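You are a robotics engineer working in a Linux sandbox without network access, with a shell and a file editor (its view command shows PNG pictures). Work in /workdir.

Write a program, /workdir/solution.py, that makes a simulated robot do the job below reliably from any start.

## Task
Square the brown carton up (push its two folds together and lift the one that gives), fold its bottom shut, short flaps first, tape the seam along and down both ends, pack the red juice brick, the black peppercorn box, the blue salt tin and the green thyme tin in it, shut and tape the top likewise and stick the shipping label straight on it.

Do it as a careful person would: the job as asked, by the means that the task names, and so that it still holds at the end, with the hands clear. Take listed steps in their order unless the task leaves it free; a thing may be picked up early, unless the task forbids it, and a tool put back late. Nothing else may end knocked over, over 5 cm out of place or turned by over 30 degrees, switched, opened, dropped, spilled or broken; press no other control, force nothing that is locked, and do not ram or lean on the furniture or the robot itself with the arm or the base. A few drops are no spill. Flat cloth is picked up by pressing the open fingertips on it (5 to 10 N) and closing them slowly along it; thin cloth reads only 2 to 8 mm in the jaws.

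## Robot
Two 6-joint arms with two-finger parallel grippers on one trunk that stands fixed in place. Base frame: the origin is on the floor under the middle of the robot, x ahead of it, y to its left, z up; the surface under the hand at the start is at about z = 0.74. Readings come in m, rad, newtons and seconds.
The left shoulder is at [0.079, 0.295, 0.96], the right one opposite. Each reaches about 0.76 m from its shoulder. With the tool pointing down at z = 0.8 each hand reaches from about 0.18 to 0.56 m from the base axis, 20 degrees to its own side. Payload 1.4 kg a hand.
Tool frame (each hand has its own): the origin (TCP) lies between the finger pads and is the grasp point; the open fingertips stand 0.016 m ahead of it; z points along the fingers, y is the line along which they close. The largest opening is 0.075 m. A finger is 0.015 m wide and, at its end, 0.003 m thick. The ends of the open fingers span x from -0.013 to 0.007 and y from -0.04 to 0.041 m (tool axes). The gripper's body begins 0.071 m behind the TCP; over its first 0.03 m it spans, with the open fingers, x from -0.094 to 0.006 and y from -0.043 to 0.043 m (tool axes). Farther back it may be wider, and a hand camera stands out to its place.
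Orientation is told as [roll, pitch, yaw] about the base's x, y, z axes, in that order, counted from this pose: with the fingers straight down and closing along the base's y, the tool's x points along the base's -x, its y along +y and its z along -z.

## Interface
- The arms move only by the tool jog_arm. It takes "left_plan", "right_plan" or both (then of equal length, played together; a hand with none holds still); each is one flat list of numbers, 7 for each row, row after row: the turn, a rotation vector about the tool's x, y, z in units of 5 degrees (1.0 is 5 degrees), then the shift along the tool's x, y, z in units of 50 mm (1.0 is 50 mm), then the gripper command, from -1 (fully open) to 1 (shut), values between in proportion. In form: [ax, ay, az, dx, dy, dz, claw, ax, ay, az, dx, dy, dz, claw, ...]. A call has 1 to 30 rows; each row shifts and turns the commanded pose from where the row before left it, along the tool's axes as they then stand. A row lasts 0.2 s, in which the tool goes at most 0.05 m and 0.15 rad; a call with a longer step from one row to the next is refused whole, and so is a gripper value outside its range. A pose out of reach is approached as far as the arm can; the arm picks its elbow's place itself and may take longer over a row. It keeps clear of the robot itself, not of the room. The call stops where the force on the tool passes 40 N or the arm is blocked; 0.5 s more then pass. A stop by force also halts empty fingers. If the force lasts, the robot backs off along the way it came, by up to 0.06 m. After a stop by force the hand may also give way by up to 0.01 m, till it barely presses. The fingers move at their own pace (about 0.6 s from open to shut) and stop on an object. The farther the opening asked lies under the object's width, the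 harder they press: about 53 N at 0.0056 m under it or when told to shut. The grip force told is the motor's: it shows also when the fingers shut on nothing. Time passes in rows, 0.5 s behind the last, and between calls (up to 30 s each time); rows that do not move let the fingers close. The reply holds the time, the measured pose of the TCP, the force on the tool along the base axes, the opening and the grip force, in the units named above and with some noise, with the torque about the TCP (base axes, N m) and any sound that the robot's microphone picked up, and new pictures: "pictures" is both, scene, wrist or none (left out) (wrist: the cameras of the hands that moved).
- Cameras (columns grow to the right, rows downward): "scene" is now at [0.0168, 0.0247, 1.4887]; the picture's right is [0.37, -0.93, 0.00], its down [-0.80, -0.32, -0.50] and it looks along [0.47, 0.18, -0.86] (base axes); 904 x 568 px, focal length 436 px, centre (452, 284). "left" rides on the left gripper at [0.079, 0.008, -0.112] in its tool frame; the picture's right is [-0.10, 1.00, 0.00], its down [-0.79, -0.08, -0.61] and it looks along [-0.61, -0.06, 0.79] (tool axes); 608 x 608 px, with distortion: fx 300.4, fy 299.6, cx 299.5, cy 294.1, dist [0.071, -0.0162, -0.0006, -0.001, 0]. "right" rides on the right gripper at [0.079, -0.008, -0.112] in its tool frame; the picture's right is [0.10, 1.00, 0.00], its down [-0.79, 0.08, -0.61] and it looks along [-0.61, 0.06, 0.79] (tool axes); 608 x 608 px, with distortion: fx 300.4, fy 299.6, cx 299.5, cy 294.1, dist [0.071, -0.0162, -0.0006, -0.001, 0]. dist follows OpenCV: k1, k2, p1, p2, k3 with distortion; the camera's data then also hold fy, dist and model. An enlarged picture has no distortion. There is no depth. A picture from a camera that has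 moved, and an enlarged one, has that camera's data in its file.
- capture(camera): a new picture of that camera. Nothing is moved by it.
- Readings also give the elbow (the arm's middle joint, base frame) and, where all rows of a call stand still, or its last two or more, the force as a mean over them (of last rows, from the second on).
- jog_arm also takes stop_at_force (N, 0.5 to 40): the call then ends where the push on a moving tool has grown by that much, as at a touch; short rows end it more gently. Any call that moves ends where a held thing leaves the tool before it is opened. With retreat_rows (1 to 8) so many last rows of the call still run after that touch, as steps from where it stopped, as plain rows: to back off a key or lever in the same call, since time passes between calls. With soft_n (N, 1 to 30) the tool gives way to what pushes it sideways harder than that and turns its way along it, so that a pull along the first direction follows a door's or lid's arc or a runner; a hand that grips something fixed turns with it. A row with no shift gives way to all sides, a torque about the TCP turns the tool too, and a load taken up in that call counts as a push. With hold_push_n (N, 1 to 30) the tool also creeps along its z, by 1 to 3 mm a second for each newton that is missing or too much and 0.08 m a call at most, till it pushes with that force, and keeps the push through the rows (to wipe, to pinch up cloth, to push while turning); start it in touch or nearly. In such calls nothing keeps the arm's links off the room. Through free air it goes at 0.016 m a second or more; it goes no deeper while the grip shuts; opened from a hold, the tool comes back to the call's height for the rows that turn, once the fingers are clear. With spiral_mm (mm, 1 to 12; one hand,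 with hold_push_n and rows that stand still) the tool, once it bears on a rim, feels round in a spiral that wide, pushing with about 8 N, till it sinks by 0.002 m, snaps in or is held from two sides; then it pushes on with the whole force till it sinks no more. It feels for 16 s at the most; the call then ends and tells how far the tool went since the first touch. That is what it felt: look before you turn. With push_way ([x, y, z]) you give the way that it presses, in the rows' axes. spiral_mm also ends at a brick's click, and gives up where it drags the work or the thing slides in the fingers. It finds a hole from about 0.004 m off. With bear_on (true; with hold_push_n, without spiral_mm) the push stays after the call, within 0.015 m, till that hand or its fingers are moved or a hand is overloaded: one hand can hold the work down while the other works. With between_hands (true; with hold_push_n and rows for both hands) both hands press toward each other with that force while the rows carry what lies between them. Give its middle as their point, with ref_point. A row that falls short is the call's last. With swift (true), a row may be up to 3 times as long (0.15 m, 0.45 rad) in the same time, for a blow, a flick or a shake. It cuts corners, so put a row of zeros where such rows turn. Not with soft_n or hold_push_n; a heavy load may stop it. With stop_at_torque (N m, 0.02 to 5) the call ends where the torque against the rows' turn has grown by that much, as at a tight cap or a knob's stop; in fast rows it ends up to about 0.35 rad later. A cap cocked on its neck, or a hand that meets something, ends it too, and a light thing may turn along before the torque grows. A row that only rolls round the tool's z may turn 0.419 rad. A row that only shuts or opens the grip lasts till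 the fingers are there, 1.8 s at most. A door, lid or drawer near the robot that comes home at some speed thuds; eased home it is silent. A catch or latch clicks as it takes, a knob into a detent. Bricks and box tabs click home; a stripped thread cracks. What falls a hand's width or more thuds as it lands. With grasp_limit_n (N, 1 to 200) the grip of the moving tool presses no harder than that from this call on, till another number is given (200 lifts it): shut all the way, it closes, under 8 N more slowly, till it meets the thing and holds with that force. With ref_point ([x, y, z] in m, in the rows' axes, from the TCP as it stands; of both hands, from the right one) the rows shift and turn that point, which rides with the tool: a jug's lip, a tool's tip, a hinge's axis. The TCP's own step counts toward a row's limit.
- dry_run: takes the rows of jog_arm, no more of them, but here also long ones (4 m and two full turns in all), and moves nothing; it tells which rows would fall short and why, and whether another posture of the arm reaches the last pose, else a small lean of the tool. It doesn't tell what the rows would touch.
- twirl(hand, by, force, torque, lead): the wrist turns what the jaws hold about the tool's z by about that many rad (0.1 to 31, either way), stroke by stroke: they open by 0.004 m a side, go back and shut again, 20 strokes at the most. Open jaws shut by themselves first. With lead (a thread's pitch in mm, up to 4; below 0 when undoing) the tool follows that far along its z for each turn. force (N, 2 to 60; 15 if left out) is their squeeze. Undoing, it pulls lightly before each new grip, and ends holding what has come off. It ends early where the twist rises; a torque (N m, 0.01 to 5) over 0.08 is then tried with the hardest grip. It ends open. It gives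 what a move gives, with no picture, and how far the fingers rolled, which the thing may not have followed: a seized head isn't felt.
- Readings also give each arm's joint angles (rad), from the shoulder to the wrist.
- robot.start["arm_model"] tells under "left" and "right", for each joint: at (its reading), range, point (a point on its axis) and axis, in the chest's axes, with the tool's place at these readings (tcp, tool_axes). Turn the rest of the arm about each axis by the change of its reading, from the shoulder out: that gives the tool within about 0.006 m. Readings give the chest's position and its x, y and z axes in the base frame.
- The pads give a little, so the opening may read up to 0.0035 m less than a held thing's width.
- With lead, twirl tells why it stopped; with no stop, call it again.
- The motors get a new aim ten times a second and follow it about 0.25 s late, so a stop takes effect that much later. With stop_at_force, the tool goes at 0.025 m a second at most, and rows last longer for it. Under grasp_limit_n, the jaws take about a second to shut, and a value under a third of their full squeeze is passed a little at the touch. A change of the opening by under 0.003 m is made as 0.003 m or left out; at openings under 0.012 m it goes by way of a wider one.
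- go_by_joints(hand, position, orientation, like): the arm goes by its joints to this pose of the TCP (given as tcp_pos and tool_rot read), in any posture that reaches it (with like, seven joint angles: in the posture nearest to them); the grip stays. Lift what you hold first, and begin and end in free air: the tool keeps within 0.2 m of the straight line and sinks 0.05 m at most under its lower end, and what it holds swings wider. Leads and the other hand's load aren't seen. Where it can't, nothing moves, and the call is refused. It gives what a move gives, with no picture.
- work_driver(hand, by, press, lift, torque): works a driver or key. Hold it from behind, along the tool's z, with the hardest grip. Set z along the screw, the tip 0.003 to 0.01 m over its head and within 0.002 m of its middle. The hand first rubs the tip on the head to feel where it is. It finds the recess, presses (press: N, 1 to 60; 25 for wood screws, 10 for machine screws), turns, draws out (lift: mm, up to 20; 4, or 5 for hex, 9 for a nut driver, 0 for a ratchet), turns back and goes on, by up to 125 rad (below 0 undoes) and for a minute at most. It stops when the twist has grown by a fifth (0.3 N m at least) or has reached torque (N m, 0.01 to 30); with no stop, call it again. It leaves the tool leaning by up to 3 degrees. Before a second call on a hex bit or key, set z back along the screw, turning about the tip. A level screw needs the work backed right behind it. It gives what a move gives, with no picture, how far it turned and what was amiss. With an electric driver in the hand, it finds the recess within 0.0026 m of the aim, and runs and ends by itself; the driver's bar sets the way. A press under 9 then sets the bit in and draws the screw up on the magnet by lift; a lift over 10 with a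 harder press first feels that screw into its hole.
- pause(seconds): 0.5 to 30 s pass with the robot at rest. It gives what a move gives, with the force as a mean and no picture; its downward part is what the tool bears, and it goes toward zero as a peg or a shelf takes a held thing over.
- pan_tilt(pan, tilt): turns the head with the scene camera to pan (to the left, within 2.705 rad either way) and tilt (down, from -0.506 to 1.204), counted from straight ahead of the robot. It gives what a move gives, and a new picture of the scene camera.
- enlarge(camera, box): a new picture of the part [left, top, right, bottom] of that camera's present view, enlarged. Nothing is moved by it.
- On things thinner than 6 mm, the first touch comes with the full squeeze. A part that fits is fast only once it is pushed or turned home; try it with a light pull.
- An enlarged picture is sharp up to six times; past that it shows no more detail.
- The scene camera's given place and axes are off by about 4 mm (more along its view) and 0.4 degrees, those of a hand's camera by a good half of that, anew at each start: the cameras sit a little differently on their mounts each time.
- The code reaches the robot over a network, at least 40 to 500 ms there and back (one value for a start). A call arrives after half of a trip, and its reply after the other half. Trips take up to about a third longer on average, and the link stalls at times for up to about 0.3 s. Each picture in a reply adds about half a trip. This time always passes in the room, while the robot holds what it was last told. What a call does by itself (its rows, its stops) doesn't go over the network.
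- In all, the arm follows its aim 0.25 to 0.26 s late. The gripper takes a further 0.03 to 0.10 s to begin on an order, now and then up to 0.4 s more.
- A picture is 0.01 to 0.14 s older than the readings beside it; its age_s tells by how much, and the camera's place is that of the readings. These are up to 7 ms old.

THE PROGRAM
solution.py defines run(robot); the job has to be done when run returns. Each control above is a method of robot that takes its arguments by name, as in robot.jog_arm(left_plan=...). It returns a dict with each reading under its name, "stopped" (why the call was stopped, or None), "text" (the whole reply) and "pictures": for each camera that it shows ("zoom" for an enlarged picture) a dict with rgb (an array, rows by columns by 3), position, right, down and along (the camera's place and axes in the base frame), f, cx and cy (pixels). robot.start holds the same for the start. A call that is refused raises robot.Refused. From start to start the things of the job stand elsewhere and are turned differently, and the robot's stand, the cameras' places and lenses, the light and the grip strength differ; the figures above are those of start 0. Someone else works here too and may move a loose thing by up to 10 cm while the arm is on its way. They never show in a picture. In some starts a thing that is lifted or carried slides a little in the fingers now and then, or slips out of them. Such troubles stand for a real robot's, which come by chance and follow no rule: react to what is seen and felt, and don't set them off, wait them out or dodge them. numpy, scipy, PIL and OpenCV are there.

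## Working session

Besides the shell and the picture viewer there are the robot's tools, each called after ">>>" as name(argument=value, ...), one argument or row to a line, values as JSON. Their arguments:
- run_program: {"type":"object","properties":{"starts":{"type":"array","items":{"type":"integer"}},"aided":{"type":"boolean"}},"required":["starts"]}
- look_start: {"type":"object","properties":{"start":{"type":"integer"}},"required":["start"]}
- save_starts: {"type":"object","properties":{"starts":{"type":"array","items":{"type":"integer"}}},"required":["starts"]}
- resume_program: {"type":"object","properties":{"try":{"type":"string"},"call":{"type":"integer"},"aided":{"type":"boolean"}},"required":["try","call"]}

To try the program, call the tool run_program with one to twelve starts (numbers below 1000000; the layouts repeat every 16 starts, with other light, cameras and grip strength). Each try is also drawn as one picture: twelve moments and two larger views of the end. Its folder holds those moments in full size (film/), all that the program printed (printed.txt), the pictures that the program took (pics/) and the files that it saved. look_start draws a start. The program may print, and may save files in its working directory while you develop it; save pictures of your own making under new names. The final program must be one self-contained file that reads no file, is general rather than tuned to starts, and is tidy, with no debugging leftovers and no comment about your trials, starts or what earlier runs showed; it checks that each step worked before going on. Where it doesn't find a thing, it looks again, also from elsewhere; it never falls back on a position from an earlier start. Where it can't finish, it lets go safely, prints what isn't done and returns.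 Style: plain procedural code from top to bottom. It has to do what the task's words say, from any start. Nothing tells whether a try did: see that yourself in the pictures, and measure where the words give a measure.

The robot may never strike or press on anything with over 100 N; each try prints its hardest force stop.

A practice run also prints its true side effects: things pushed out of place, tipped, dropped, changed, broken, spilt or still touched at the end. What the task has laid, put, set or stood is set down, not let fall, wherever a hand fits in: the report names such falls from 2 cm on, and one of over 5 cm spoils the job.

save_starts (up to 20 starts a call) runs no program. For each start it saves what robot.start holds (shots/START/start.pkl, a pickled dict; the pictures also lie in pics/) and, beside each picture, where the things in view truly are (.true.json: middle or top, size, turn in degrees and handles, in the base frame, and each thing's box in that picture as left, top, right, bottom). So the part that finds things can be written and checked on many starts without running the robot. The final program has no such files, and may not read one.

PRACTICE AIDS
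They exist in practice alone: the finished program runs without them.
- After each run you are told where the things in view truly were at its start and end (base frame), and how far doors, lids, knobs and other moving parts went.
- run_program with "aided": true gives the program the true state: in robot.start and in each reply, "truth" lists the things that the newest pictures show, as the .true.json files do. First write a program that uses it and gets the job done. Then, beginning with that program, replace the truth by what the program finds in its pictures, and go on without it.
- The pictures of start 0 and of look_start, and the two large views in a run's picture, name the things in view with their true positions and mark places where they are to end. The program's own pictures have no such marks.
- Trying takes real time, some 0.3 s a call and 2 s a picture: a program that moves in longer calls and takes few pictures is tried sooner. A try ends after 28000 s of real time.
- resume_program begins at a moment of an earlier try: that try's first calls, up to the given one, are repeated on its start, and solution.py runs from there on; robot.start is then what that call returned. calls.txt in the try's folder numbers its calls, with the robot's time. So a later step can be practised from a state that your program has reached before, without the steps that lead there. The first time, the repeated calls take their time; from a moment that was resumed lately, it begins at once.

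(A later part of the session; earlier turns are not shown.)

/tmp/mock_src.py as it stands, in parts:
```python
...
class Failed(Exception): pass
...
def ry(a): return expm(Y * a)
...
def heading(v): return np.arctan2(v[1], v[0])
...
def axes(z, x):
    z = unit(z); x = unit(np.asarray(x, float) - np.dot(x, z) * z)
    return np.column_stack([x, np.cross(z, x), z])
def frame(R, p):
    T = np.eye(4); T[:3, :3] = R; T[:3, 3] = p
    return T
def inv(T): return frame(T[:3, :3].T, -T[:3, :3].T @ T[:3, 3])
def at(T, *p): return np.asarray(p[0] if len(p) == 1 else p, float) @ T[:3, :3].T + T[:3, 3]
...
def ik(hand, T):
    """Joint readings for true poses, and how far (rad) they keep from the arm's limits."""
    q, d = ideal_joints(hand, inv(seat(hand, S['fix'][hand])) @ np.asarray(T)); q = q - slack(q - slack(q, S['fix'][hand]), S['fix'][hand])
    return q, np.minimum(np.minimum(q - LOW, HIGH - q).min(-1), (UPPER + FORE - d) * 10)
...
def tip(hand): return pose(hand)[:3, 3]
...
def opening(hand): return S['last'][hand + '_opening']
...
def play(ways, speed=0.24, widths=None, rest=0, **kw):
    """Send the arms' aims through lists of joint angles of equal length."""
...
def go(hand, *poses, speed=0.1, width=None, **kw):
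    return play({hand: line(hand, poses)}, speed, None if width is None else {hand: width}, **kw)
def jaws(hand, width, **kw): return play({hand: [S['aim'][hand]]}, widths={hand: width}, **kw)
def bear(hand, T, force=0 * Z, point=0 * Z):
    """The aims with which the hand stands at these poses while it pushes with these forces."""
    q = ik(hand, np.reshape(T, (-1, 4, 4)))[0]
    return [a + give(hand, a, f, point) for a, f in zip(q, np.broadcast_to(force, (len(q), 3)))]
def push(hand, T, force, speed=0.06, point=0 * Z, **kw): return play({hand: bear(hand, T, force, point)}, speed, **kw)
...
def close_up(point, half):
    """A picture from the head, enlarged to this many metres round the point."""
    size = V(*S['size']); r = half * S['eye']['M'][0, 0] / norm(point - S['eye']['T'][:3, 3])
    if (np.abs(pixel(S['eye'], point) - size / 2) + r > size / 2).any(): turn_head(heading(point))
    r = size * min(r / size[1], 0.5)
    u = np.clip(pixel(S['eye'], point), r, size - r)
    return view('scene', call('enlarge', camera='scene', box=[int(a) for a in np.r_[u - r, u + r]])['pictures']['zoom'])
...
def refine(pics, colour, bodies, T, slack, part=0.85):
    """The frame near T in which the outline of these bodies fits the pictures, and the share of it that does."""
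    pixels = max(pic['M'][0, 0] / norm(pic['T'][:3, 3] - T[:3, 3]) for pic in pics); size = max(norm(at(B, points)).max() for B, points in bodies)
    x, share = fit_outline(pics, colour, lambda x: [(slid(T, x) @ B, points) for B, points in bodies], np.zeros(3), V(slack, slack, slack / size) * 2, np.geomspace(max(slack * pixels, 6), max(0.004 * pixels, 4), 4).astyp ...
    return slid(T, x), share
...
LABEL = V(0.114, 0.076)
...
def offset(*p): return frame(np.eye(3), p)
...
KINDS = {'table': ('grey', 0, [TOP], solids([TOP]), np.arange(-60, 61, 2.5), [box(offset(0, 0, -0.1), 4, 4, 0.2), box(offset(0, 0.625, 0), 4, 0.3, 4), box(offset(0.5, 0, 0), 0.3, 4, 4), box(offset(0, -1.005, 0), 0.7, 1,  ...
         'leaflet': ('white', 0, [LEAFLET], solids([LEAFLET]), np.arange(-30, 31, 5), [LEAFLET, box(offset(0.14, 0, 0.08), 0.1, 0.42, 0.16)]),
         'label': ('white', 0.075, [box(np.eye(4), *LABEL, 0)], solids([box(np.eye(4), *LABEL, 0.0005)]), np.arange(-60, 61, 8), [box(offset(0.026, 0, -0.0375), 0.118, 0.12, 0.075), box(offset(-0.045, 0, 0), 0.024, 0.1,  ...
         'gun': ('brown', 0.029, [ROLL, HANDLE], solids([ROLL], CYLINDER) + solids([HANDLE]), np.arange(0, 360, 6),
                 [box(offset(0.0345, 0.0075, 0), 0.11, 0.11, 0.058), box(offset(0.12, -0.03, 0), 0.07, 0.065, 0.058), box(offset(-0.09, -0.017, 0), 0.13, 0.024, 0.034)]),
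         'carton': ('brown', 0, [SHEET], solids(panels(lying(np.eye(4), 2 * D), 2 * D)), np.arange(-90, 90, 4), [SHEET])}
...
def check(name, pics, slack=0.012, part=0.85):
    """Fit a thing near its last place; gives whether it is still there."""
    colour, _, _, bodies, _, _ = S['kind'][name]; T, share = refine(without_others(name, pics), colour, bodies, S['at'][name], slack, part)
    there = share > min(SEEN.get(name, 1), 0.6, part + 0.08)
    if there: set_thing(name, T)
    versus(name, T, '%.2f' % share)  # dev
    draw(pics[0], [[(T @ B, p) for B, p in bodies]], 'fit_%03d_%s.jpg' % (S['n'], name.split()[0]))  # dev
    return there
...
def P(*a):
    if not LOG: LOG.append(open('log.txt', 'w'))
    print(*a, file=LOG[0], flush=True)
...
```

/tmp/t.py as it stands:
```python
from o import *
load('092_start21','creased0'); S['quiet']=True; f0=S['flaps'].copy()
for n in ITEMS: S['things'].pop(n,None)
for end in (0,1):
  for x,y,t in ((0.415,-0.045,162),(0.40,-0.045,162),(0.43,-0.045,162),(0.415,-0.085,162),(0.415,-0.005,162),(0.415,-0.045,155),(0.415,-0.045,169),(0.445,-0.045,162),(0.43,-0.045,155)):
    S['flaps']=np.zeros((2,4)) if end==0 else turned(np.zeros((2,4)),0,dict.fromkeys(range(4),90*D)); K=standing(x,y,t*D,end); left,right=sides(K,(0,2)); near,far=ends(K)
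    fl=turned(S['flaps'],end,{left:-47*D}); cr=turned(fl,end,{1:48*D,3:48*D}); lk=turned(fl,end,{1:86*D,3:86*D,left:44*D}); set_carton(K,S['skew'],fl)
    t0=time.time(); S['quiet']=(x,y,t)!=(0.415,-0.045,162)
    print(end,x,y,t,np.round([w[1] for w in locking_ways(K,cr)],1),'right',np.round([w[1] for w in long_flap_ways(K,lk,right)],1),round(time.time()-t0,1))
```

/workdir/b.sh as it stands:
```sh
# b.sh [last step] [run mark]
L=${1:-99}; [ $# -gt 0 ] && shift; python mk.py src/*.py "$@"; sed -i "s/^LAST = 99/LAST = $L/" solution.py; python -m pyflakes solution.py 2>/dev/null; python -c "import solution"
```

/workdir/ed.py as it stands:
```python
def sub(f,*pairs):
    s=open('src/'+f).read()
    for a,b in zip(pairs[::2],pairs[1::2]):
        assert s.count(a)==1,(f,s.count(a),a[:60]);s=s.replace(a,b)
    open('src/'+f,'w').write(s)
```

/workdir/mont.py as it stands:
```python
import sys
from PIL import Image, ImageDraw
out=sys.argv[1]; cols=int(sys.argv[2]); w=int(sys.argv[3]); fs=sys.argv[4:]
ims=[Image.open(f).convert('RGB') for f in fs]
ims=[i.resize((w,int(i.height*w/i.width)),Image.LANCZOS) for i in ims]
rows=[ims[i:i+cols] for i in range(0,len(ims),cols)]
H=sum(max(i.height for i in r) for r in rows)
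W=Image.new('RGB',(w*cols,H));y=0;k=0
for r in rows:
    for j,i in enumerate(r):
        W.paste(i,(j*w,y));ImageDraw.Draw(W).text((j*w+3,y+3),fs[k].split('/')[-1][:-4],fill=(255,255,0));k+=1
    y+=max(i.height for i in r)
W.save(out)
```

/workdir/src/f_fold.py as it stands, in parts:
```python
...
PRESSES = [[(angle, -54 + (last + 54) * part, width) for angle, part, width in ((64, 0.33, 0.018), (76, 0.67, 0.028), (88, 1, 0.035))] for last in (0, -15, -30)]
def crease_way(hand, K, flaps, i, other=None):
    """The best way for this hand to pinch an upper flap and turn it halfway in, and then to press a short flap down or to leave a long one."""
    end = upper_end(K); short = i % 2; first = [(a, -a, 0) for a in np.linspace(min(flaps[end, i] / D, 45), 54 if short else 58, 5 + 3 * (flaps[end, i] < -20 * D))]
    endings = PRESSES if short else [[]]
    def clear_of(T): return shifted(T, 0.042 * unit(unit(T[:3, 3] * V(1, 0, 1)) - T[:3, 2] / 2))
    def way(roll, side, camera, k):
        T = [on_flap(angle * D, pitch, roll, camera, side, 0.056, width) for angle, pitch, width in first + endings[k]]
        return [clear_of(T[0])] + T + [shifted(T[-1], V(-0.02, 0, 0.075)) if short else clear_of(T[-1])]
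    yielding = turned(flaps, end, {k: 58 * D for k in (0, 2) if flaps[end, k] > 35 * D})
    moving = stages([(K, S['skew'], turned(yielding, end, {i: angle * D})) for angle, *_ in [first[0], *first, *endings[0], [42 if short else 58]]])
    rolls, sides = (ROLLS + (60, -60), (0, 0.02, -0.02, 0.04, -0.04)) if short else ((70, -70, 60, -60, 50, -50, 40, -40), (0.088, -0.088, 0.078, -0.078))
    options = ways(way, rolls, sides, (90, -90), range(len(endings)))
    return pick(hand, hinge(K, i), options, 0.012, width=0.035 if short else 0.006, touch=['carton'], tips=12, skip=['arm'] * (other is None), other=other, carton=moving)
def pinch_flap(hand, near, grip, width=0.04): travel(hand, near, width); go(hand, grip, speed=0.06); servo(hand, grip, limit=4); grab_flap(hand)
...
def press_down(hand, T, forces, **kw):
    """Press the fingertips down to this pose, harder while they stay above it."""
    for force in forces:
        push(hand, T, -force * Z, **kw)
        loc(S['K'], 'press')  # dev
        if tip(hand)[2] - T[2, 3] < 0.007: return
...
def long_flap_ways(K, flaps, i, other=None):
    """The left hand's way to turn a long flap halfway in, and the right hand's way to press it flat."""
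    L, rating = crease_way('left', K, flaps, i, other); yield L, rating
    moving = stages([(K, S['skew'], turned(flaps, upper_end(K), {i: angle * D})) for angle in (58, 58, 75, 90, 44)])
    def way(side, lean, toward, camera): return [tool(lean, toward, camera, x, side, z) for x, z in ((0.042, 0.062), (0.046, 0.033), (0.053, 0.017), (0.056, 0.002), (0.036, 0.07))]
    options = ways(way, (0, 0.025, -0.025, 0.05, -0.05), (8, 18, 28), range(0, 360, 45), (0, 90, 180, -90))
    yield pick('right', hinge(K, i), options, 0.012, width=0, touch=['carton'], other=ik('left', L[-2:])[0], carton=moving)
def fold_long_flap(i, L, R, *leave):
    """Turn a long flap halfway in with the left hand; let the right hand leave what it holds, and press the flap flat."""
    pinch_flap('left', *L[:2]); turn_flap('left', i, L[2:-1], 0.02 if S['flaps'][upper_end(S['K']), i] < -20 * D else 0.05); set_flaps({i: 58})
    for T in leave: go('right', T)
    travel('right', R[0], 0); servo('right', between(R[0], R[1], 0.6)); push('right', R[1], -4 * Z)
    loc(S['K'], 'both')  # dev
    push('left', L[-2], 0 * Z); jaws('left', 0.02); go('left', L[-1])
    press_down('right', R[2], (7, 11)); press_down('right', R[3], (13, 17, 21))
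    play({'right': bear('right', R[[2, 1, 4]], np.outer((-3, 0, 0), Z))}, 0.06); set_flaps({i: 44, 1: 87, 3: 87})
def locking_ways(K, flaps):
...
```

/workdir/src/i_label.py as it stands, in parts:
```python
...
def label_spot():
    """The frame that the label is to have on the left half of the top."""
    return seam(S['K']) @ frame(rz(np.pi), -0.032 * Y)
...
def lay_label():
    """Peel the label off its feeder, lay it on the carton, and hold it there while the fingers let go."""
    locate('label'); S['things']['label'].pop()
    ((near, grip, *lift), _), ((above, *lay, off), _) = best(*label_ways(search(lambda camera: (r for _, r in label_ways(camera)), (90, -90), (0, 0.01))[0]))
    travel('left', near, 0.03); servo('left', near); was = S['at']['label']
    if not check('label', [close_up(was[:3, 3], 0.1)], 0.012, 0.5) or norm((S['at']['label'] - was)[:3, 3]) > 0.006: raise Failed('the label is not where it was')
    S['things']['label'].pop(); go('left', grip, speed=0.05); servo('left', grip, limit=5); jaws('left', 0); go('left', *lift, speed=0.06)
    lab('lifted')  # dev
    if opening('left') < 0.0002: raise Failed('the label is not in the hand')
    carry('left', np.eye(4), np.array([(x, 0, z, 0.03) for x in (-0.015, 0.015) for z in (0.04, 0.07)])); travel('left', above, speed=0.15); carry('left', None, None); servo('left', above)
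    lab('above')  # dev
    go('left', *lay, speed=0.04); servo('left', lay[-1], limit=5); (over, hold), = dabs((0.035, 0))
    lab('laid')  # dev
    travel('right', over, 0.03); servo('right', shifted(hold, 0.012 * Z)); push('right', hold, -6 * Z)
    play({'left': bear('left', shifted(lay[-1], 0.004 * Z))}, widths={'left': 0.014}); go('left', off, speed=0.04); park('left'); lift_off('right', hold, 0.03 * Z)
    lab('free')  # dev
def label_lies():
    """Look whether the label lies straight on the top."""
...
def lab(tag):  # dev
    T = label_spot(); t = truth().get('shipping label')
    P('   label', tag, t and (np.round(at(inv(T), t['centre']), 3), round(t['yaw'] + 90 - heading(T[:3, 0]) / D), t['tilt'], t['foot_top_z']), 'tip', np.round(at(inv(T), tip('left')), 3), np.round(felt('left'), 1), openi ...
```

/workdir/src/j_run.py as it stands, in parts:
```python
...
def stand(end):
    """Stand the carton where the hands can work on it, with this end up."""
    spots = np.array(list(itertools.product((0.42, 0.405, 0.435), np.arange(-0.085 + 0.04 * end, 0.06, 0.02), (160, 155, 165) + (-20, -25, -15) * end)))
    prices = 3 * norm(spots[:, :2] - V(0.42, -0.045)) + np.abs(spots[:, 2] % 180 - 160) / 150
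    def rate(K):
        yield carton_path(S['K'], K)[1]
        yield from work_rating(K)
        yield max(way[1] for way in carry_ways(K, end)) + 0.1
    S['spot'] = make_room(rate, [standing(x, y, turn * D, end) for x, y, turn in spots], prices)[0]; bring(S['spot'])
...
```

```bash
cd /workdir && cat src/c_find.py
```

```text
# ---- the things, and where they are
LENGTH, WIDTH, HEIGHT, FLAP, BOARD = 0.21, 0.15, 0.106, 0.0755, 0.0035
LABEL = V(0.114, 0.076)
ITEMS = {'red juice brick': V(0.085, 0.048, 0.036), 'blue salt tin': V(0.052, 0.052, 0.04), 'green thyme tin': V(0.046, 0.046, 0.038), 'black peppercorn box': V(0.068, 0.044, 0.03)}
def offset(*p): return frame(np.eye(3), p)
def panels(K, skew=np.pi / 2, flaps=np.zeros((2, 4))):
    """The carton's boards as boxes: 4 walls (front, left, back, right), their bottom flaps, their top flaps."""
    d = V(-np.cos(skew), np.sin(skew), 0) * WIDTH / 2
    ring = [-X * LENGTH / 2 - d, X * LENGTH / 2 - d, X * LENGTH / 2 + d, -X * LENGTH / 2 + d]
    walls, lids = [], [[], []]
    for i in range(4):
        p, q = ring[i], ring[(i + 1) % 4]; u = unit(q - p); out = V(u[1], -u[0], 0); mid = (p + q + out * BOARD) / 2; h = HEIGHT / 2 - 0.004 * (i % 2)
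        walls.append(box(K @ frame(np.transpose([u, Z, out]), mid), norm(q - p), 2 * h, BOARD))
        for end, up in enumerate((-1, 1)):
            c, s = np.cos(flaps[end][i]), np.sin(flaps[end][i]); v = c * up * Z - s * out
            lids[end].append(box(K @ frame(np.transpose([u, v, c * up * out + s * Z]), mid + up * h * Z + v * FLAP / 2), norm(q - p) - 0.006, FLAP, BOARD))
    return walls + lids[0] + lids[1]
def lying(C, skew):
    """The frame of the carton lying on its front wall. C is that wall's frame: x toward the top flaps, y toward the left fold."""
    R = C[:3, [1, 2, 0]]
    return frame(R, C[:3, 3] + BOARD * Z + R @ V(-np.cos(skew), np.sin(skew), 0) * WIDTH / 2)
TOP = box(offset(0, 0, -0.012), 0.7, 0.95, 0.024)
LEAFLET = box(frame(ry(-60 * D), (0.076, 0, 0.132)), 0.305, 0.42, 0.003)
ROLL, HANDLE = box(offset(0.0345, 0.0075, 0), 0.108, 0.108, 0.048), box(offset(-0.089, -0.017, 0), 0.125, 0.019, 0.028)
SHEET = box(offset(0, -WIDTH / 2, 0.005), HEIGHT + 2 * FLAP, LENGTH + WIDTH, 0.01)
# For each kind: its colour, its height, its plates to scan for, its bodies, the turns to try, its obstacles.
KINDS = {'table': ('grey', 0, [TOP], solids([TOP]), np.arange(-60, 61, 2.5), [box(offset(0, 0, -0.1), 4, 4, 0.2), box(offset(0, 0.625, 0), 4, 0.3, 4), box(offset(0.5, 0, 0), 0.3, 4, 4), box(offset(0, -1.005, 0), 0.7, 1, 0.085)]),
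         'leaflet': ('white', 0, [LEAFLET], solids([LEAFLET]), np.arange(-30, 31, 5), [LEAFLET, box(offset(0.14, 0, 0.08), 0.1, 0.42, 0.16)]),
         'label': ('white', 0.075, [box(np.eye(4), *LABEL, 0)], solids([box(np.eye(4), *LABEL, 0.0005)]), np.arange(-60, 61, 8), [box(offset(0.026, 0, -0.0375), 0.118, 0.12, 0.075), box(offset(-0.045, 0, 0), 0.024, 0.1, 0.004)]),
         'gun': ('brown', 0.029, [ROLL, HANDLE], solids([ROLL], CYLINDER) + solids([HANDLE]), np.arange(0, 360, 6),
                 [box(offset(0.0345, 0.0075, 0), 0.11, 0.11, 0.058), box(offset(0.12, -0.03, 0), 0.07, 0.065, 0.058), box(offset(-0.09, -0.017, 0), 0.13, 0.024, 0.034)]),
         'carton': ('brown', 0, [SHEET], solids(panels(lying(np.eye(4), 2 * D), 2 * D)), np.arange(-90, 90, 4), [SHEET])}
def item_kinds(name):
    """The ways in which an item can rest on the table, the upright one first."""
    colour, size = name.split()[0], ITEMS[name]; round_ = name.endswith('tin')
    for R in (np.eye(3), rx(90 * D), ry(90 * D))[:3 - round_]:
        whole = box(np.eye(4), *np.abs(R @ size)); turns = [0] if round_ and R[2, 2] > 0.5 else np.arange(0, 180, 15)
        yield colour, whole[1][2], [whole], solids([box(frame(R, 0 * Z), *size)], CYLINDER if round_ else CORNERS), np.array(turns), [whole]
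def set_thing(name, T, kind=None):
    S['kind'][name] = kind = kind or S['kind'][name]; S['at'][name] = T = T if len(kind[4]) > 1 else offset(*T[:3, 3]); S['things'][name] = [(T @ B, half) for B, half in kind[5]]
def slots_show(pics, C):
    """How dark the slots between the flat carton's flaps are, if it lies in this frame."""
    lines = at(C, np.array([[(x * side, LENGTH / 2 - WIDTH + y, 0.012) for y in np.arange(-0.012, 0.0121, 0.001)] for x in np.arange(0.065, 0.12, 0.005) for side in (1, -1)]))
    light = np.vstack([sample(np.where(pic['hidden'], np.nan, tone(pic, 'white')), pixel(pic, lines), np.nan) for pic in pics])
    return np.nansum(np.median(light, 1) - light.min(1)) / max(np.isfinite(light).all(1).sum(), 1)
def without_others(name, pics):
    """These pictures with the other things hidden that stand up from the table."""
    others = [b for n in S['at'] if n not in (name, 'table') for b in solids(S['things'][n])]
    return [dict(pic, hidden=pic['hidden'] | paint(pic, others)) for pic in pics]
def kinds(name): return list(item_kinds(name)) if name in ITEMS else [KINDS[name]]
def likely(kind, pics, T, half):
    """The few frames in this rectangle where a thing of this kind is most likely to be, and how far off they may be."""
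    colour, height, plates, _, turns, _ = kind; margin = np.clip(max(half[1] for _, half in plates) / 8, 0.009, 0.02)
    return scan(pics, colour, plates, spread_over(frame(T[:3, :3], V(*T[:2, 3], TABLE + height)), half, margin), turns * D + heading(T[:3, 0]), margin), margin
def find(name, pics, T, half):
    """Search this rectangle for a thing: its frame, the share of its outline that is seen to fit, and its kind."""
    best = None, 0, None; pics = without_others(name, pics); half_turn = frame(rz(np.pi), -WIDTH * Y)
    for kind in kinds(name):
        frames, margin = likely(kind, pics, T, half)
        for G, slack in itertools.product(frames + [G @ half_turn for G in frames if name == 'carton'], (1.3 * margin, 2.2 * margin)):
            G, share = refine(pics, kind[0], kind[3], G, slack)
            if share > best[1] + 0.2 * (kind is not best[2]) and (name != 'carton' or slots_show(pics, G) > slots_show(pics, G @ half_turn)): best = G, share, kind
    return best
def views(hand, point, near, far, count=100000):
    """Free postures in which the hand's camera sees this point from between these distances."""
    Q = S['rng'].uniform(LOW + V(0.5, 0.7, 0.6, 0.1, 0.15, 0.1), HIGH - V(0.9, 0.6, 0.3, 0.1, 0.15, 0.1), (count, 6))
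    T = fk(hand, Q) @ S['mount'][hand]; v = point - T[:, :3, 3]; d = norm(v); v = unit(v)
    ok = (d > near) & (d < far) & (dot(v, T[:, :3, 2]) > np.cos(26 * D)) & (v[:, 2] < -0.55) & (dot(v, T[:, :3, 1]) < 0.1)
    ok &= np.min([box_gap(S['things']['plate'][0], point - v * d[:, None] * t) for t in np.linspace(0.2, 1, 9)], 0) > 0.03; Q = Q[ok]
    return Q[gap(hand, Q) > 0.05]
def look_at(point):
    """A picture of this point from the nearer hand's camera, clear of the fingers, or none."""
    hand = min(HANDS, key=lambda hand: norm(point - BASE[hand])); Q = views(hand, point, 0.25, 0.45)
    if not len(Q): return []
    T = fk(hand, Q) @ S['mount'][hand]; v = unit(point - T[:, :3, 3])
    travel(hand, Q[(norm(Q - S['aim'][hand]) * 0.1 + v[:, 2] + 1.5 * dot(v, T[:, :3, 1])).argmin()], 0.075, room=0.04)
    pic = look(hand); park(hand)
    return [pic]
def park(*hands):
    """Bring these hands, or both, out of the head's view of the table."""
    for hand in hands or HANDS:
        Q = np.array([(turn if hand == 'left' else -turn, back, 1.5, 1.25, 0, 0) for turn in (0.3, 0.15, 0, -0.15) for back in (-0.35, -0.55, -0.75)])
        q = Q[np.minimum(gap(hand, Q, skip=['arm']), 0.045).argmax() if 'table' in S['at'] else 7]
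        if norm(q - S['aim'][hand]) > 0.05: travel(hand, q)
def looks(pics):
    """These pictures, then pictures with the head turned, then pictures of the table from the hands."""
    yield list(pics) or [look('scene')]
    park(); yield [turn_head(S['pan'] + turn, 1.1) for turn in (0.6, -0.6)] + [turn_head(S['pan'])]
    for x, y in ((-0.15, -0.3), (-0.2, 0.3), (0.1, -0.1), (-0.2, 0), (0.1, 0.3)) * ('table' in S['at']):
        pics = look_at(at(S['at']['table'], x, y, 0))
        if pics: yield pics
def middle_of(name):
    """The middle of a thing, and how far it reaches from there."""
    P = np.vstack([at(T, points) for T, points in solids(S['things'][name])]); middle = (P.min(0) + P.max(0)) / 2
    return middle, norm(P - middle).max()
SEEN = {'table': 0.45, 'leaflet': 0.35, 'carton': 0.4, 'label': 0.7, 'gun': 0.75}
def hunt(name, pics=()):
    """Search for a thing all over the table; a small one is made sure of in a close-up."""
    T, half = (S['at']['table'], TOP[1] - 0.03) if name != 'table' and 'table' in S['at'] else (place(0.45, -0.15, 0), V(0.35, 0.4))
    for pics in looks(pics):
        for G in likely(kinds(name)[0], without_others(name, pics), T, half)[0] if name in (*ITEMS, 'gun') and 'q' not in pics[0] else [None]:
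            G, share, kind = find(name, pics, T, half) if G is None else find(name, [close_up(G[:3, 3], 0.1 if name in ITEMS else 0.18)], G, V(0.036, 0.036))
            if 'q' in pics[0] and share > 0.3: G, share, kind = find(name, look_at(G[:3, 3]) or pics, G, V(0.08, 0.08))
            P('  hunt', name, round(share, 2))  # dev
            if share > SEEN.get(name, 0.6):
                versus(name, G)  # dev
                return set_thing(name, G, kind)
    raise Failed('the %s is not to be seen' % name)
def check(name, pics, slack=0.012, part=0.85):
    """Fit a thing near its last place; gives whether it is still there."""
    colour, _, _, bodies, _, _ = S['kind'][name]; T, share = refine(without_others(name, pics), colour, bodies, S['at'][name], slack, part)
    there = share > min(SEEN.get(name, 1), 0.6, part + 0.08)
    if there: set_thing(name, T)
    versus(name, T, '%.2f' % share)  # dev
    draw(pics[0], [[(T @ B, p) for B, p in bodies]], 'fit_%03d_%s.jpg' % (S['n'], name.split()[0]))  # dev
    return there
def watch():
    """Look whether the loose things in view are still in their places, and find those that are not."""
    pic = look('scene'); pic['hidden'] |= paint(pic, solids(S['things']['carton']))
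    for name in [name for name in S['at'] if name in (*ITEMS, 'gun')]:
        seen = without_others(name, [pic]); colour, _, _, bodies, _, _ = S['kind'][name]; T = S['at'][name]
        if sample(seen[0]['hidden'], pixel(pic, np.vstack([at(T @ B, points) for B, points in bodies])), 1).mean() > 0.25: continue
        G, share = refine(seen, colour, bodies, T, 0.01, 0.5)
        if share < 0.5 or norm((G - T)[:3, 3]) > 0.008:
            P('  watch', name, round(share, 2), np.round((G - T)[:3, 3], 3))  # dev
            locate(name)
def locate(name):
    """Measure closely where a thing is, and search for it if it is not at its last place."""
    for _ in range(3):
        middle, size = middle_of(name)
        if check(name, [close_up(middle, size + 0.03)]): return
        pics = look_at(middle)
        if pics and check(name, pics, 0.025): return
        hunt(name)
    raise Failed('the %s cannot be made out' % name)
def calibrate_head():
    """Learn how the head's camera sits on its mount, from pictures of the flat carton with the head turned several ways."""
    C = S['at']['carton']; middle = at(C, SHEET[0][:3, 3]); bodies = KINDS['carton'][3]; pics = []
    for turn, tilt in ((0.6, 1.0), (0, 0.75), (-0.6, 1.0), (0, 1.2)):
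        turn_head(heading(middle) + turn, tilt); pics.append(close_up(middle, 0.2))
    spread = np.r_[[0.35 * D] * 3, 0.003, 0.003, 0.005, 0.02, 0.02, 0.1]
    x, share = fit_outline(pics, 'brown', lambda x: [(slid(C, x[6:]) @ B, points) for B, points in bodies], np.zeros(9), spread, (24, 12, 6, 4, 4), lambda x, pic: pic['told'] @ nudge(x[:6]))
    if share > 0.5: S['head'] = x[:6]; set_thing('carton', slid(C, x[6:]))
    P('head', round(share, 2), np.round(x[:3] / D, 2), np.round(x[3:6] * 1e3, 1))  # dev
    turn_head(S['pan'])
    return share > 0.5
ARM_SPREAD = np.r_[V(1, 1, 1, 2.5, 2.5, 2.5) * D, [0.07] * 6, [0.6 * D] * 3, [0.006] * 3, [0.25 * D] * 3, [0.002] * 3]
def calibrate(hand, count=14):
    """Learn where the arm truly stands, from pictures of the flat carton that its camera takes in many postures."""
    C = S['at']['carton']; bodies = [(C @ B, points) for B, points in KINDS['carton'][3]]; mount = S['mount'][hand]
    Q = views(hand, at(C, SHEET[0][:3, 3]), 0.27, 0.42, 300000); stops, pics = list(Q[:1]), []
    while len(stops) < min(count, len(Q)): stops.append(Q[np.min([norm((Q - q) * V(2, 2, 2, 1, 1, 0.7)) for q in stops], 0).argmax()])
    while stops:
        travel(hand, stops.pop(np.argmin([norm(q - S['aim'][hand]) for q in stops])), 0.075, room=0.04); pics.append(look(hand))
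    park(hand)
    x, share = fit_outline(pics, 'brown', lambda x: bodies, np.zeros(24), ARM_SPREAD, (40, 40, 24, 12, 6, 4), lambda x, pic: links(hand, pic['q'], x)[0] @ mount @ nudge(x[18:]))
    P('calibrated', hand, len(Q), round(share, 2), np.round(x[:6] / D, 1), np.round(x[6:12], 2), np.round(x[12:15] / D, 1), np.round(x[15:18] * 1e3))  # dev
    if share > 0.5: S['fix'][hand] = x
    return share > 0.5
def survey():
    """Find the table and all that is on it, and learn the cameras' and the arms' errors."""
    S['pan'] = 0; S['things']['unseen'] = [box(offset(0, 0, TABLE), 3, 3, 0.08)]; park()
    hunt('carton', [turn_head(pan) for pan in (0.5, -0.6, 0)]); S['pan'] = heading(S['at']['carton'][:3, 3]) / 2
    if not any(calibrate_head() or hunt('carton') for _ in range(3)): raise Failed('the head does not agree with its camera')
    pics = [turn_head(S['pan'] + turn) for turn in (0.5, -0.5, 0)]
    for name in ('table', 'leaflet', 'label'): hunt(name, pics)
    for hand in HANDS:
        for attempt in range(3):
            locate('carton'); before = S['at']['carton']; good = calibrate(hand); locate('carton')
            if good and norm((S['at']['carton'] - before)[:3, 3]) < 0.005: break
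        else: raise Failed('the %s arm does not agree with its camera' % hand)
    for name in ('gun', *ITEMS): hunt(name)
    del S['things']['unseen']; S['home'] = dict(S['at']); set_carton(lying(S['at']['carton'], 2 * D), 2 * D, np.zeros((2, 4)))
```

```bash
cd /workdir && ls runs | grep 078; ls runs/078*/pics/*.png | tail -9; python mont.py /tmp/m.jpg 4 300 $(ls runs/078*/pics/*.png | tail -8); cat src/b_see.py
```

```text
078_start6
runs/078_start6/pics/702_zoom.png
runs/078_start6/pics/703_left.png
runs/078_start6/pics/710_scene.png
runs/078_start6/pics/711_zoom.png
runs/078_start6/pics/712_left.png
runs/078_start6/pics/718_left.png
runs/078_start6/pics/720_left.png
runs/078_start6/pics/725_scene.png
runs/078_start6/pics/726_zoom.png
# ---- pictures
CYLINDER = np.array([level(a * D) + z * Z for a in range(0, 360, 20) for z in (-1, 1)])
HUES = {'white': V(0, 0, 0.2), 'grey': V(-0.9, 0, 1.2), 'red': V(0.18, -0.24, 0), 'green': V(-0.16, 0.38, -0.32), 'blue': V(-0.36, 0, 0.28)}
def solids(boxes, form=CORNERS): return [(T, form * half) for T, half in boxes]
def camera_frame(p): return frame(Rotation.from_matrix(np.column_stack([p['right'], p['down'], p['along']])).as_matrix(), p['position'])
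def picture(p):
    """A picture freed of distortion, with its camera's frame and matrix."""
    M = np.array([[p['f'], 0, p['cx']], [0, p.get('fy', p['f']), p['cy']], [0, 0, 1]]); rgb = np.asarray(p['rgb'], np.uint8)
    if 'dist' in p: rgb = cv2.undistort(rgb, M, np.array(p['dist'], float))
    return {'rgb': rgb.astype(np.float32), 'T': camera_frame(p), 'M': M, 'hidden': np.zeros(rgb.shape[:2], np.uint8)}
def pixel(pic, P, T=None):
    p = at(inv(pic['T'] if T is None else T), P) @ pic['M'].T
    return p[..., :2] / np.maximum(p[..., 2:], 1e-3)
def sample(image, uv, border=0):
    uv = np.asarray(np.clip(uv, -1e4, 1e4), np.float32); flat = uv.reshape(len(uv), -1, 2)
    return cv2.remap(image, flat[..., 0], flat[..., 1], cv2.INTER_LINEAR, borderValue=border).reshape(uv.shape[:-1] + image.shape[2:])
def paint(pic, bodies):
    """The mask of what these convex bodies cover."""
    mask = np.zeros(pic['hidden'].shape, np.uint8)
    for T, points in bodies:
        P = at(T, points); P = P[at(inv(pic['T']), P)[:, 2] > 0.01]
        if len(P): cv2.fillConvexPoly(mask, cv2.convexHull(np.clip(pixel(pic, P) * 8, -1e5, 1e5).astype(np.int32)), 1, shift=3)
    return mask
def hide(pic, P, r):
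    """Mark what these balls hide."""
    for c, radius in zip(at(inv(pic['T']), P), r):
        if c[2] < 0.3 * norm(c) or norm(c) < 1.05 * radius: continue
        rim = (c + CYLINDER[::2, :2] @ axes(c, Y)[:, :2].T * radius / np.sqrt(1 - radius ** 2 / dot(c, c))) @ pic['M'].T
        if rim[:, 2].min() > 0.002: cv2.fillConvexPoly(pic['hidden'], (rim[:, :2] / rim[:, 2:]).astype(np.int32), 1)
def view(camera, p):
    """A picture with its camera's corrected place, and what the robot itself hides in it."""
    pic = picture(p); pic['told'] = pic['T']
    if camera == 'scene': pic['T'] = pic['T'] @ nudge(S['head'])
    else:
        pic['q'] = joints(camera); pic['T'] = pose(camera) @ inv(reading(camera)) @ pic['T'] @ nudge(S['fix'][camera][18:])
        pic['hidden'][max(0, int(p['cy'] + 0.42 * p['f'])):] = 1
    for hand in HANDS:
        P, r = balls(hand, joints(hand), opening(hand)); n = 2 * len(FINGER) if hand == camera else None
        hide(pic, P[:n], r[:n] + (0.003 if hand == camera else 0.008))
        if hand != camera: hide(pic, BASE[hand] + np.outer((-0.04, 0.02, 0.08), Z), [0.055] * 3)
    for T, half in S['things']['plate']: pic['hidden'] |= paint(pic, [(T, GRID * (half + 0.004) + z * half * Z) for z in (-1, 1)])
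    pic['hidden'][:5] = pic['hidden'][-5:] = pic['hidden'][:, :5] = pic['hidden'][:, -5:] = 1
    return pic
def look(camera): return view(camera, call('capture', camera=camera)['pictures'][camera])
def turn_head(pan, tilt=1.0):
    pic = view('scene', call('pan_tilt', pan=pan, tilt=tilt)['pictures']['scene']); S['eye'] = {k: pic[k] for k in ('T', 'M')}
    return pic
def close_up(point, half):
    """A picture from the head, enlarged to this many metres round the point."""
    size = V(*S['size']); r = half * S['eye']['M'][0, 0] / norm(point - S['eye']['T'][:3, 3])
    if (np.abs(pixel(S['eye'], point) - size / 2) + r > size / 2).any(): turn_head(heading(point))
    r = size * min(r / size[1], 0.5)
    u = np.clip(pixel(S['eye'], point), r, size - r)
    return view('scene', call('enlarge', camera='scene', box=[int(a) for a in np.r_[u - r, u + r]])['pictures']['zoom'])
def tone(pic, name):
    """How strongly each pixel shows this colour; the print on the items is filled in."""
    if name not in pic:
        c = cv2.GaussianBlur(pic['rgb'], (0, 0), 0.8) + 10; size = int(0.006 * pic['M'][0, 0] / (pic['T'][2, 3] - TABLE)) * 2 + 1
        image = np.float32(-0.2 * np.log(c.max(-1)) if name == 'black' else c @ V(1, 0, -1) / c.sum(-1) if name == 'brown' else np.log(c) @ HUES[name])
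        pic[name] = image if name in ('brown', 'white', 'grey') else cv2.morphologyEx(image, cv2.MORPH_CLOSE, cv2.getStructuringElement(cv2.MORPH_ELLIPSE, (size, size)))
    return pic[name]
def outline(pic, bodies, step=4):
    """Points on the bodies' common outline: whose they are, where on it, the outward direction in the picture, and their pixels."""
    whose, local, normal, uv = [], [], [], []
    for k, (T, points) in enumerate(bodies):
        c = pixel(pic, at(T, points)); ring = cv2.convexHull(c.astype(np.float32), returnPoints=False)[:, 0]
        for i, j in zip(ring, np.roll(ring, -1)):
            n = min(int(norm(c[j] - c[i]) / step + 0.5), 150)
            if not n: continue
            p = points[i] + (points[j] - points[i]) * ((np.arange(n) + 0.5) / n)[:, None]
            whose += [k] * n; local.append(p); uv.append(pixel(pic, at(T, p))); normal += [unit((c[j] - c[i])[::-1] * (1, -1))] * n
    if not whose: return np.zeros(0, int), np.zeros((0, 3)), np.zeros((0, 2)), np.zeros((0, 2))
    whose, local, normal, uv = np.array(whose), np.vstack(local), np.array(normal), np.vstack(uv)
    mask = paint(pic, bodies); rim = cv2.findContours(cv2.morphologyEx(mask, cv2.MORPH_CLOSE, np.ones((7, 7))), cv2.RETR_EXTERNAL, cv2.CHAIN_APPROX_SIMPLE)[0]
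    mask = cv2.drawContours(mask, rim, -1, 1, cv2.FILLED).astype(np.float32)
    free = (sample(mask, uv + 2 * normal) + sample(mask, uv + 6 * normal) < 0.3) & (sample(mask, uv - 4 * normal) > 0.5)
    return whose[free], local[free], normal[free], uv[free]
def edges(pic, image, uv, normal, reach):
    """Where, along each normal, the image steps down; by how much; and whether that line is in plain view."""
    w = max(2, reach // 4); t = np.arange(-reach - w, reach + w + 1.0)
    lines = uv[:, None] + t[:, None] * normal[:, None]
    run = np.cumsum(sample(image, lines), 1)
    fall = (2 * run[:, w:-w] - run[:, :-2 * w] - run[:, 2 * w:]) / w
    i = (fall * np.exp(-0.3 * (t[w:-w] / reach) ** 2))[:, 1:-1].argmax(1) + 1; k = np.arange(len(uv))
    a, b, c = fall[k, i - 1], fall[k, i], fall[k, i + 1]
    off = t[w + i] + 0.5 + np.clip(0.5 * (a - c) / np.minimum(a - 2 * b + c, -1e-6), -1, 1)
    return off, b, sample(pic['hidden'].astype(np.float32), lines, 1).max(1) < 0.5
def solve(misfit, x, spread, scale, times=3):
    """Robust least squares with a pull toward zero; spread is each unknown's likely size."""
    for _ in range(times):
        r = misfit(x); J = np.column_stack([misfit(x + 1e-3 * s * e) - r for s, e in zip(spread, np.eye(len(x)))]) / 1e-3
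        w = 1 / (1 + (r / scale) ** 2) ** 2 / scale ** 2
        x = x - spread * np.linalg.solve(J.T @ (J * w[:, None]) + np.eye(len(x)), J.T @ (w * r) + x / spread)
    return x
def fit_outline(pics, colour, shape, x, spread, reaches, camera=lambda x, pic: pic['T'], part=0.85):
    """Fit the unknowns x so that the outline of the bodies shape(x) lies on the edges of this colour; gives the share of it that does."""
    for reach in reaches:
        seen, strength, bodies, count, whole = [], [], shape(x), 0, 0
        for pic in pics:
            moved = dict(pic, T=camera(x, pic)); whose, local, normal, uv = outline(moved, bodies)
            if not len(uv): continue
            off, fall, clear = edges(pic, tone(pic, colour), uv, normal, reach); ok = clear & (fall > 0.03); count += clear.sum(); whole = max(whole, len(uv))
            seen.append((pic, whose[ok], local[ok], normal[ok], dot(uv[ok], normal[ok]) + off[ok])); strength += list(np.minimum(fall[ok] / 0.07, 1))
        if count < 12: return x, 0
        def misfit(x):
            T = np.array([b[0] for b in shape(x)])
            return np.concatenate([dot(pixel(pic, (T[k, :3, :3] @ p[..., None])[..., 0] + T[k, :3, 3], camera(x, pic)), n) - goal for pic, k, p, n, goal in seen])
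        x = solve(misfit, x, spread, reach / 2.5)
    return x, dot(np.abs(misfit(x)) < reach / 2, strength) / max(count, part * whole)
def slid(T, x):
    """A frame turned about the upright through its origin by x[2], and shifted by x[0] and x[1]."""
    return frame(rz(x[2]) @ T[:3, :3], T[:3, 3] + V(x[0], x[1], 0))
def scan(pics, colour, plates, spots, turns, margin):
    """The few frames, at these spots and turns, in which this colour best steps down across the rims of these plates."""
    rim = GRID[np.abs(GRID).max(1) > 0.99]; rim = np.vstack([rim, rim * np.where(np.abs(rim) < 1, 0.6, 1)])
    inner, outer = [np.vstack([at(T, rim * np.maximum(half + m, half / 4)) for T, half in plates]) for m in (-margin, margin)]
    score, seen = np.zeros((2, len(turns), len(spots)))
    for pic in pics:
        image = np.where(pic['hidden'], np.nan, cv2.GaussianBlur(tone(pic, colour), (0, 0), 1.5)).astype(np.float32)
        for k, turn in enumerate(turns):
            a, b = [sample(image, pixel(pic, spots[:, None] + P @ rz(turn).T), np.nan) for P in (inner, outer)]
            score[k] += np.nan_to_num(np.clip(a - b, -0.05, 0.3)).sum(1); seen[k] += np.isfinite(a - b).sum(1)
    best = []; score /= np.sqrt(seen + 1)
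    for _ in range(3):
        k, i = np.unravel_index(score.argmax(), score.shape); best.append(frame(rz(turns[k]), spots[i])); score[:, norm(spots - spots[i]) < 5 * margin] = -1
    return best
def refine(pics, colour, bodies, T, slack, part=0.85):
    """The frame near T in which the outline of these bodies fits the pictures, and the share of it that does."""
    pixels = max(pic['M'][0, 0] / norm(pic['T'][:3, 3] - T[:3, 3]) for pic in pics); size = max(norm(at(B, points)).max() for B, points in bodies)
    x, share = fit_outline(pics, colour, lambda x: [(slid(T, x) @ B, points) for B, points in bodies], np.zeros(3), V(slack, slack, slack / size) * 2, np.geomspace(max(slack * pixels, 6), max(0.004 * pixels, 4), 4).astype(int), part=part)
    return slid(T, x), share
def spread_over(T, half, step):
    """Points that cover this level rectangle."""
    return at(T, np.array(list(itertools.product(np.arange(-half[0], half[0], step), np.arange(-half[1], half[1], step), [0]))))
```

View /tmp/m.jpg

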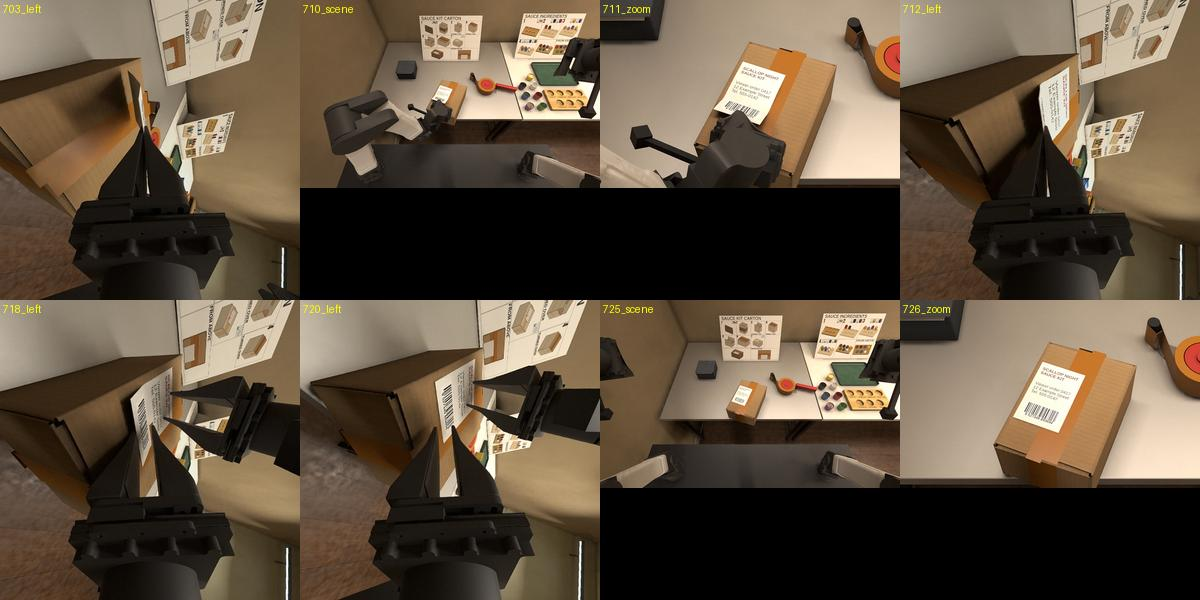

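```bash
cd /workdir && cat > /tmp/e.py <<'EOF'
from ed import sub
sub('i_label.py', """    if opening('left') < 0.0002: raise Failed('the label is not in the hand')
""", "",
"""    lab('above')  # dev
""", """    lab('above')  # dev
    if check('label', [close_up(was[:3, 3], 0.1)]): raise Failed('the label has stayed on its feeder')
    R = axes(above[:3, 2], label_spot()[:3, 1])[:, [2, 0, 1]] @ ry(5 * D); held = frame(R, tip('left')) @ offset(LABEL[0] / 2 - 0.016, 0, 0)
    T, share = refine([close_up(held[:3, 3], 0.12)], 'white', KINDS['label'][3], held, 0.02, 0.5)
    P('  label held', round(share, 2), np.round(at(inv(held), T[:3, 3]), 3), round(heading((inv(held) @ T)[:3, 0]) / D, 1))  # dev
    if share > 0.6: *lay, off = held @ inv(T) @ np.array([*lay, off])
""")
sub('f_fold.py', "endings = PRESSES if short else [[]]", "endings = PRESSES if short else [[(74, -58, 0.012)]]",
"[42 if short else 58]]", "[42 if short else 74]]",
"width=0.035 if short else 0.006", "width=0.035 if short else 0.01",
"{k: 58 * D for k in (0, 2) if", "{k: 70 * D for k in (0, 2) if",
"L[2:-1], 0.02 if", "L[2:-2], 0.02 if",
"ik('left', L[-2:])[0], carton=moving)", "ik('left', L[-3:])[0], carton=moving)",
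"""    push('left', L[-2], 0 * Z); jaws('left', 0.02); go('left', L[-1])
    press_down('right', R[2], (7, 11)); press_down('right', R[3], (13, 17, 21))
""", """    play({'left': bear('left', L[-2], -3 * Z), 'right': bear('right', R[2], -6 * Z)}, 0.04, {'left': 0.012}); press_down('right', R[2], (8, 12))
    push('left', L[-2], 0 * Z, widths={'left': 0.016}); go('left', L[-1]); press_down('right', R[3], (13, 17, 21))
""")
EOF
python /tmp/e.py;  sh b.sh && python /tmp/t.py 2>&1 | cut -c1-200 | grep -v '^0 0.4[0-9]* -0.0[48]5 1[65][29] '
```

```text
  chose right [(0, 0), np.float64(-20.0), np.float64(0.034), 90] 0.004 {}
  chose left [(45, 45), 0, np.float64(0.012), -90] 0.008 {}
  chose left [70, -0.088, -90, 0] 0.012 {}
  chose right [0, 28, 180, 180] 0.012 {}
  chose left [-60, 0.088, 90, 0] 0.012 {}
  chose right [0, 18, 0, 90] 0.012 {}
0 0.415 -0.005 162 [1. 1. 1. 1.] right [1. 1.] 0.4
0 0.415 -0.045 155 [1. 1. 1. 1.] right [1. 1.] 0.4
0 0.43 -0.045 155 [1. 1. 1. 1.] right [1. 1.] 0.4
  chose right [(0, 0), np.float64(-20.0), np.float64(0.028), 90] 0.004 {}
  chose left [(45, 45), 0, np.float64(0.022), 90] 0.008 {}
  chose left [70, -0.078, -90, 0] -0.0115 {'self': ((-0.011), 9)}
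  chose right [0, 8, 135, -90] 0.012 {}
  chose left [-40, 0.088, 90, 0] 0.0012 {'carton': ((0.001), 6)}
  chose right [0, 8, 0, 90] 0.012 {}
1 0.415 -0.045 162 [ 1.  1. -1.  1.] right [0.1 1. ] 0.6
1 0.4 -0.045 162 [ 1.   1.  -1.3  1. ] right [0.1 1. ] 0.5
1 0.43 -0.045 162 [1. 1. 0. 1.] right [0.1 1. ] 0.5
1 0.415 -0.085 162 [ 1.  1. -1.  1.] right [0.1 1. ] 0.6
1 0.415 -0.005 162 [ 1.  1. -1.  1.] right [0.1 1. ] 0.5
1 0.415 -0.045 155 [ 1.   1.  -0.3  1. ] right [0.1 1. ] 0.5
1 0.415 -0.045 169 [ 1.   1.  -1.2  1. ] right [0.1 1. ] 0.5
1 0.445 -0.045 162 [1.  1.  0.6 1. ] right [0.4 1. ] 0.5
1 0.43 -0.045 155 [1.  1.  0.2 1. ] right [0.1 1. ] 0.5
```

```bash
cd /workdir && cat > /tmp/e.py <<'EOF'
from ed import sub
sub('f_fold.py', "[[(74, -58, 0.012)]]", "[[(74, pitch, 0.012)] for pitch in (-58, -50)]")
sub('j_run.py', "(0.42, 0.405, 0.435)", "(0.42, 0.435, 0.45 if end else 0.405)")
EOF
python /tmp/e.py;  sh b.sh && python /tmp/t.py 2>&1 | cut -c1-200 | grep  '^1'
```

```text
1 0.415 -0.045 162 [ 1.   1.  -0.5  1. ] right [0.3 1. ] 0.7
1 0.4 -0.045 162 [ 1.   1.  -1.2  1. ] right [0.1 1. ] 0.6
1 0.43 -0.045 162 [1.  1.  0.7 1. ] right [0.5 1. ] 0.6
1 0.415 -0.085 162 [ 1.   1.  -0.5  1. ] right [0.3 1. ] 0.6
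1 0.415 -0.005 162 [ 1.   1.  -0.5  1. ] right [0.3 1. ] 0.5
1 0.415 -0.045 155 [1.  1.  0.2 1. ] right [0.5 1. ] 0.6
1 0.415 -0.045 169 [ 1.   1.  -1.2  1. ] right [0.3 1. ] 0.5
1 0.445 -0.045 162 [1. 1. 1. 1.] right [0.6 1. ] 0.6
1 0.43 -0.045 155 [1.  1.  0.8 1. ] right [0.5 1. ] 0.6
```

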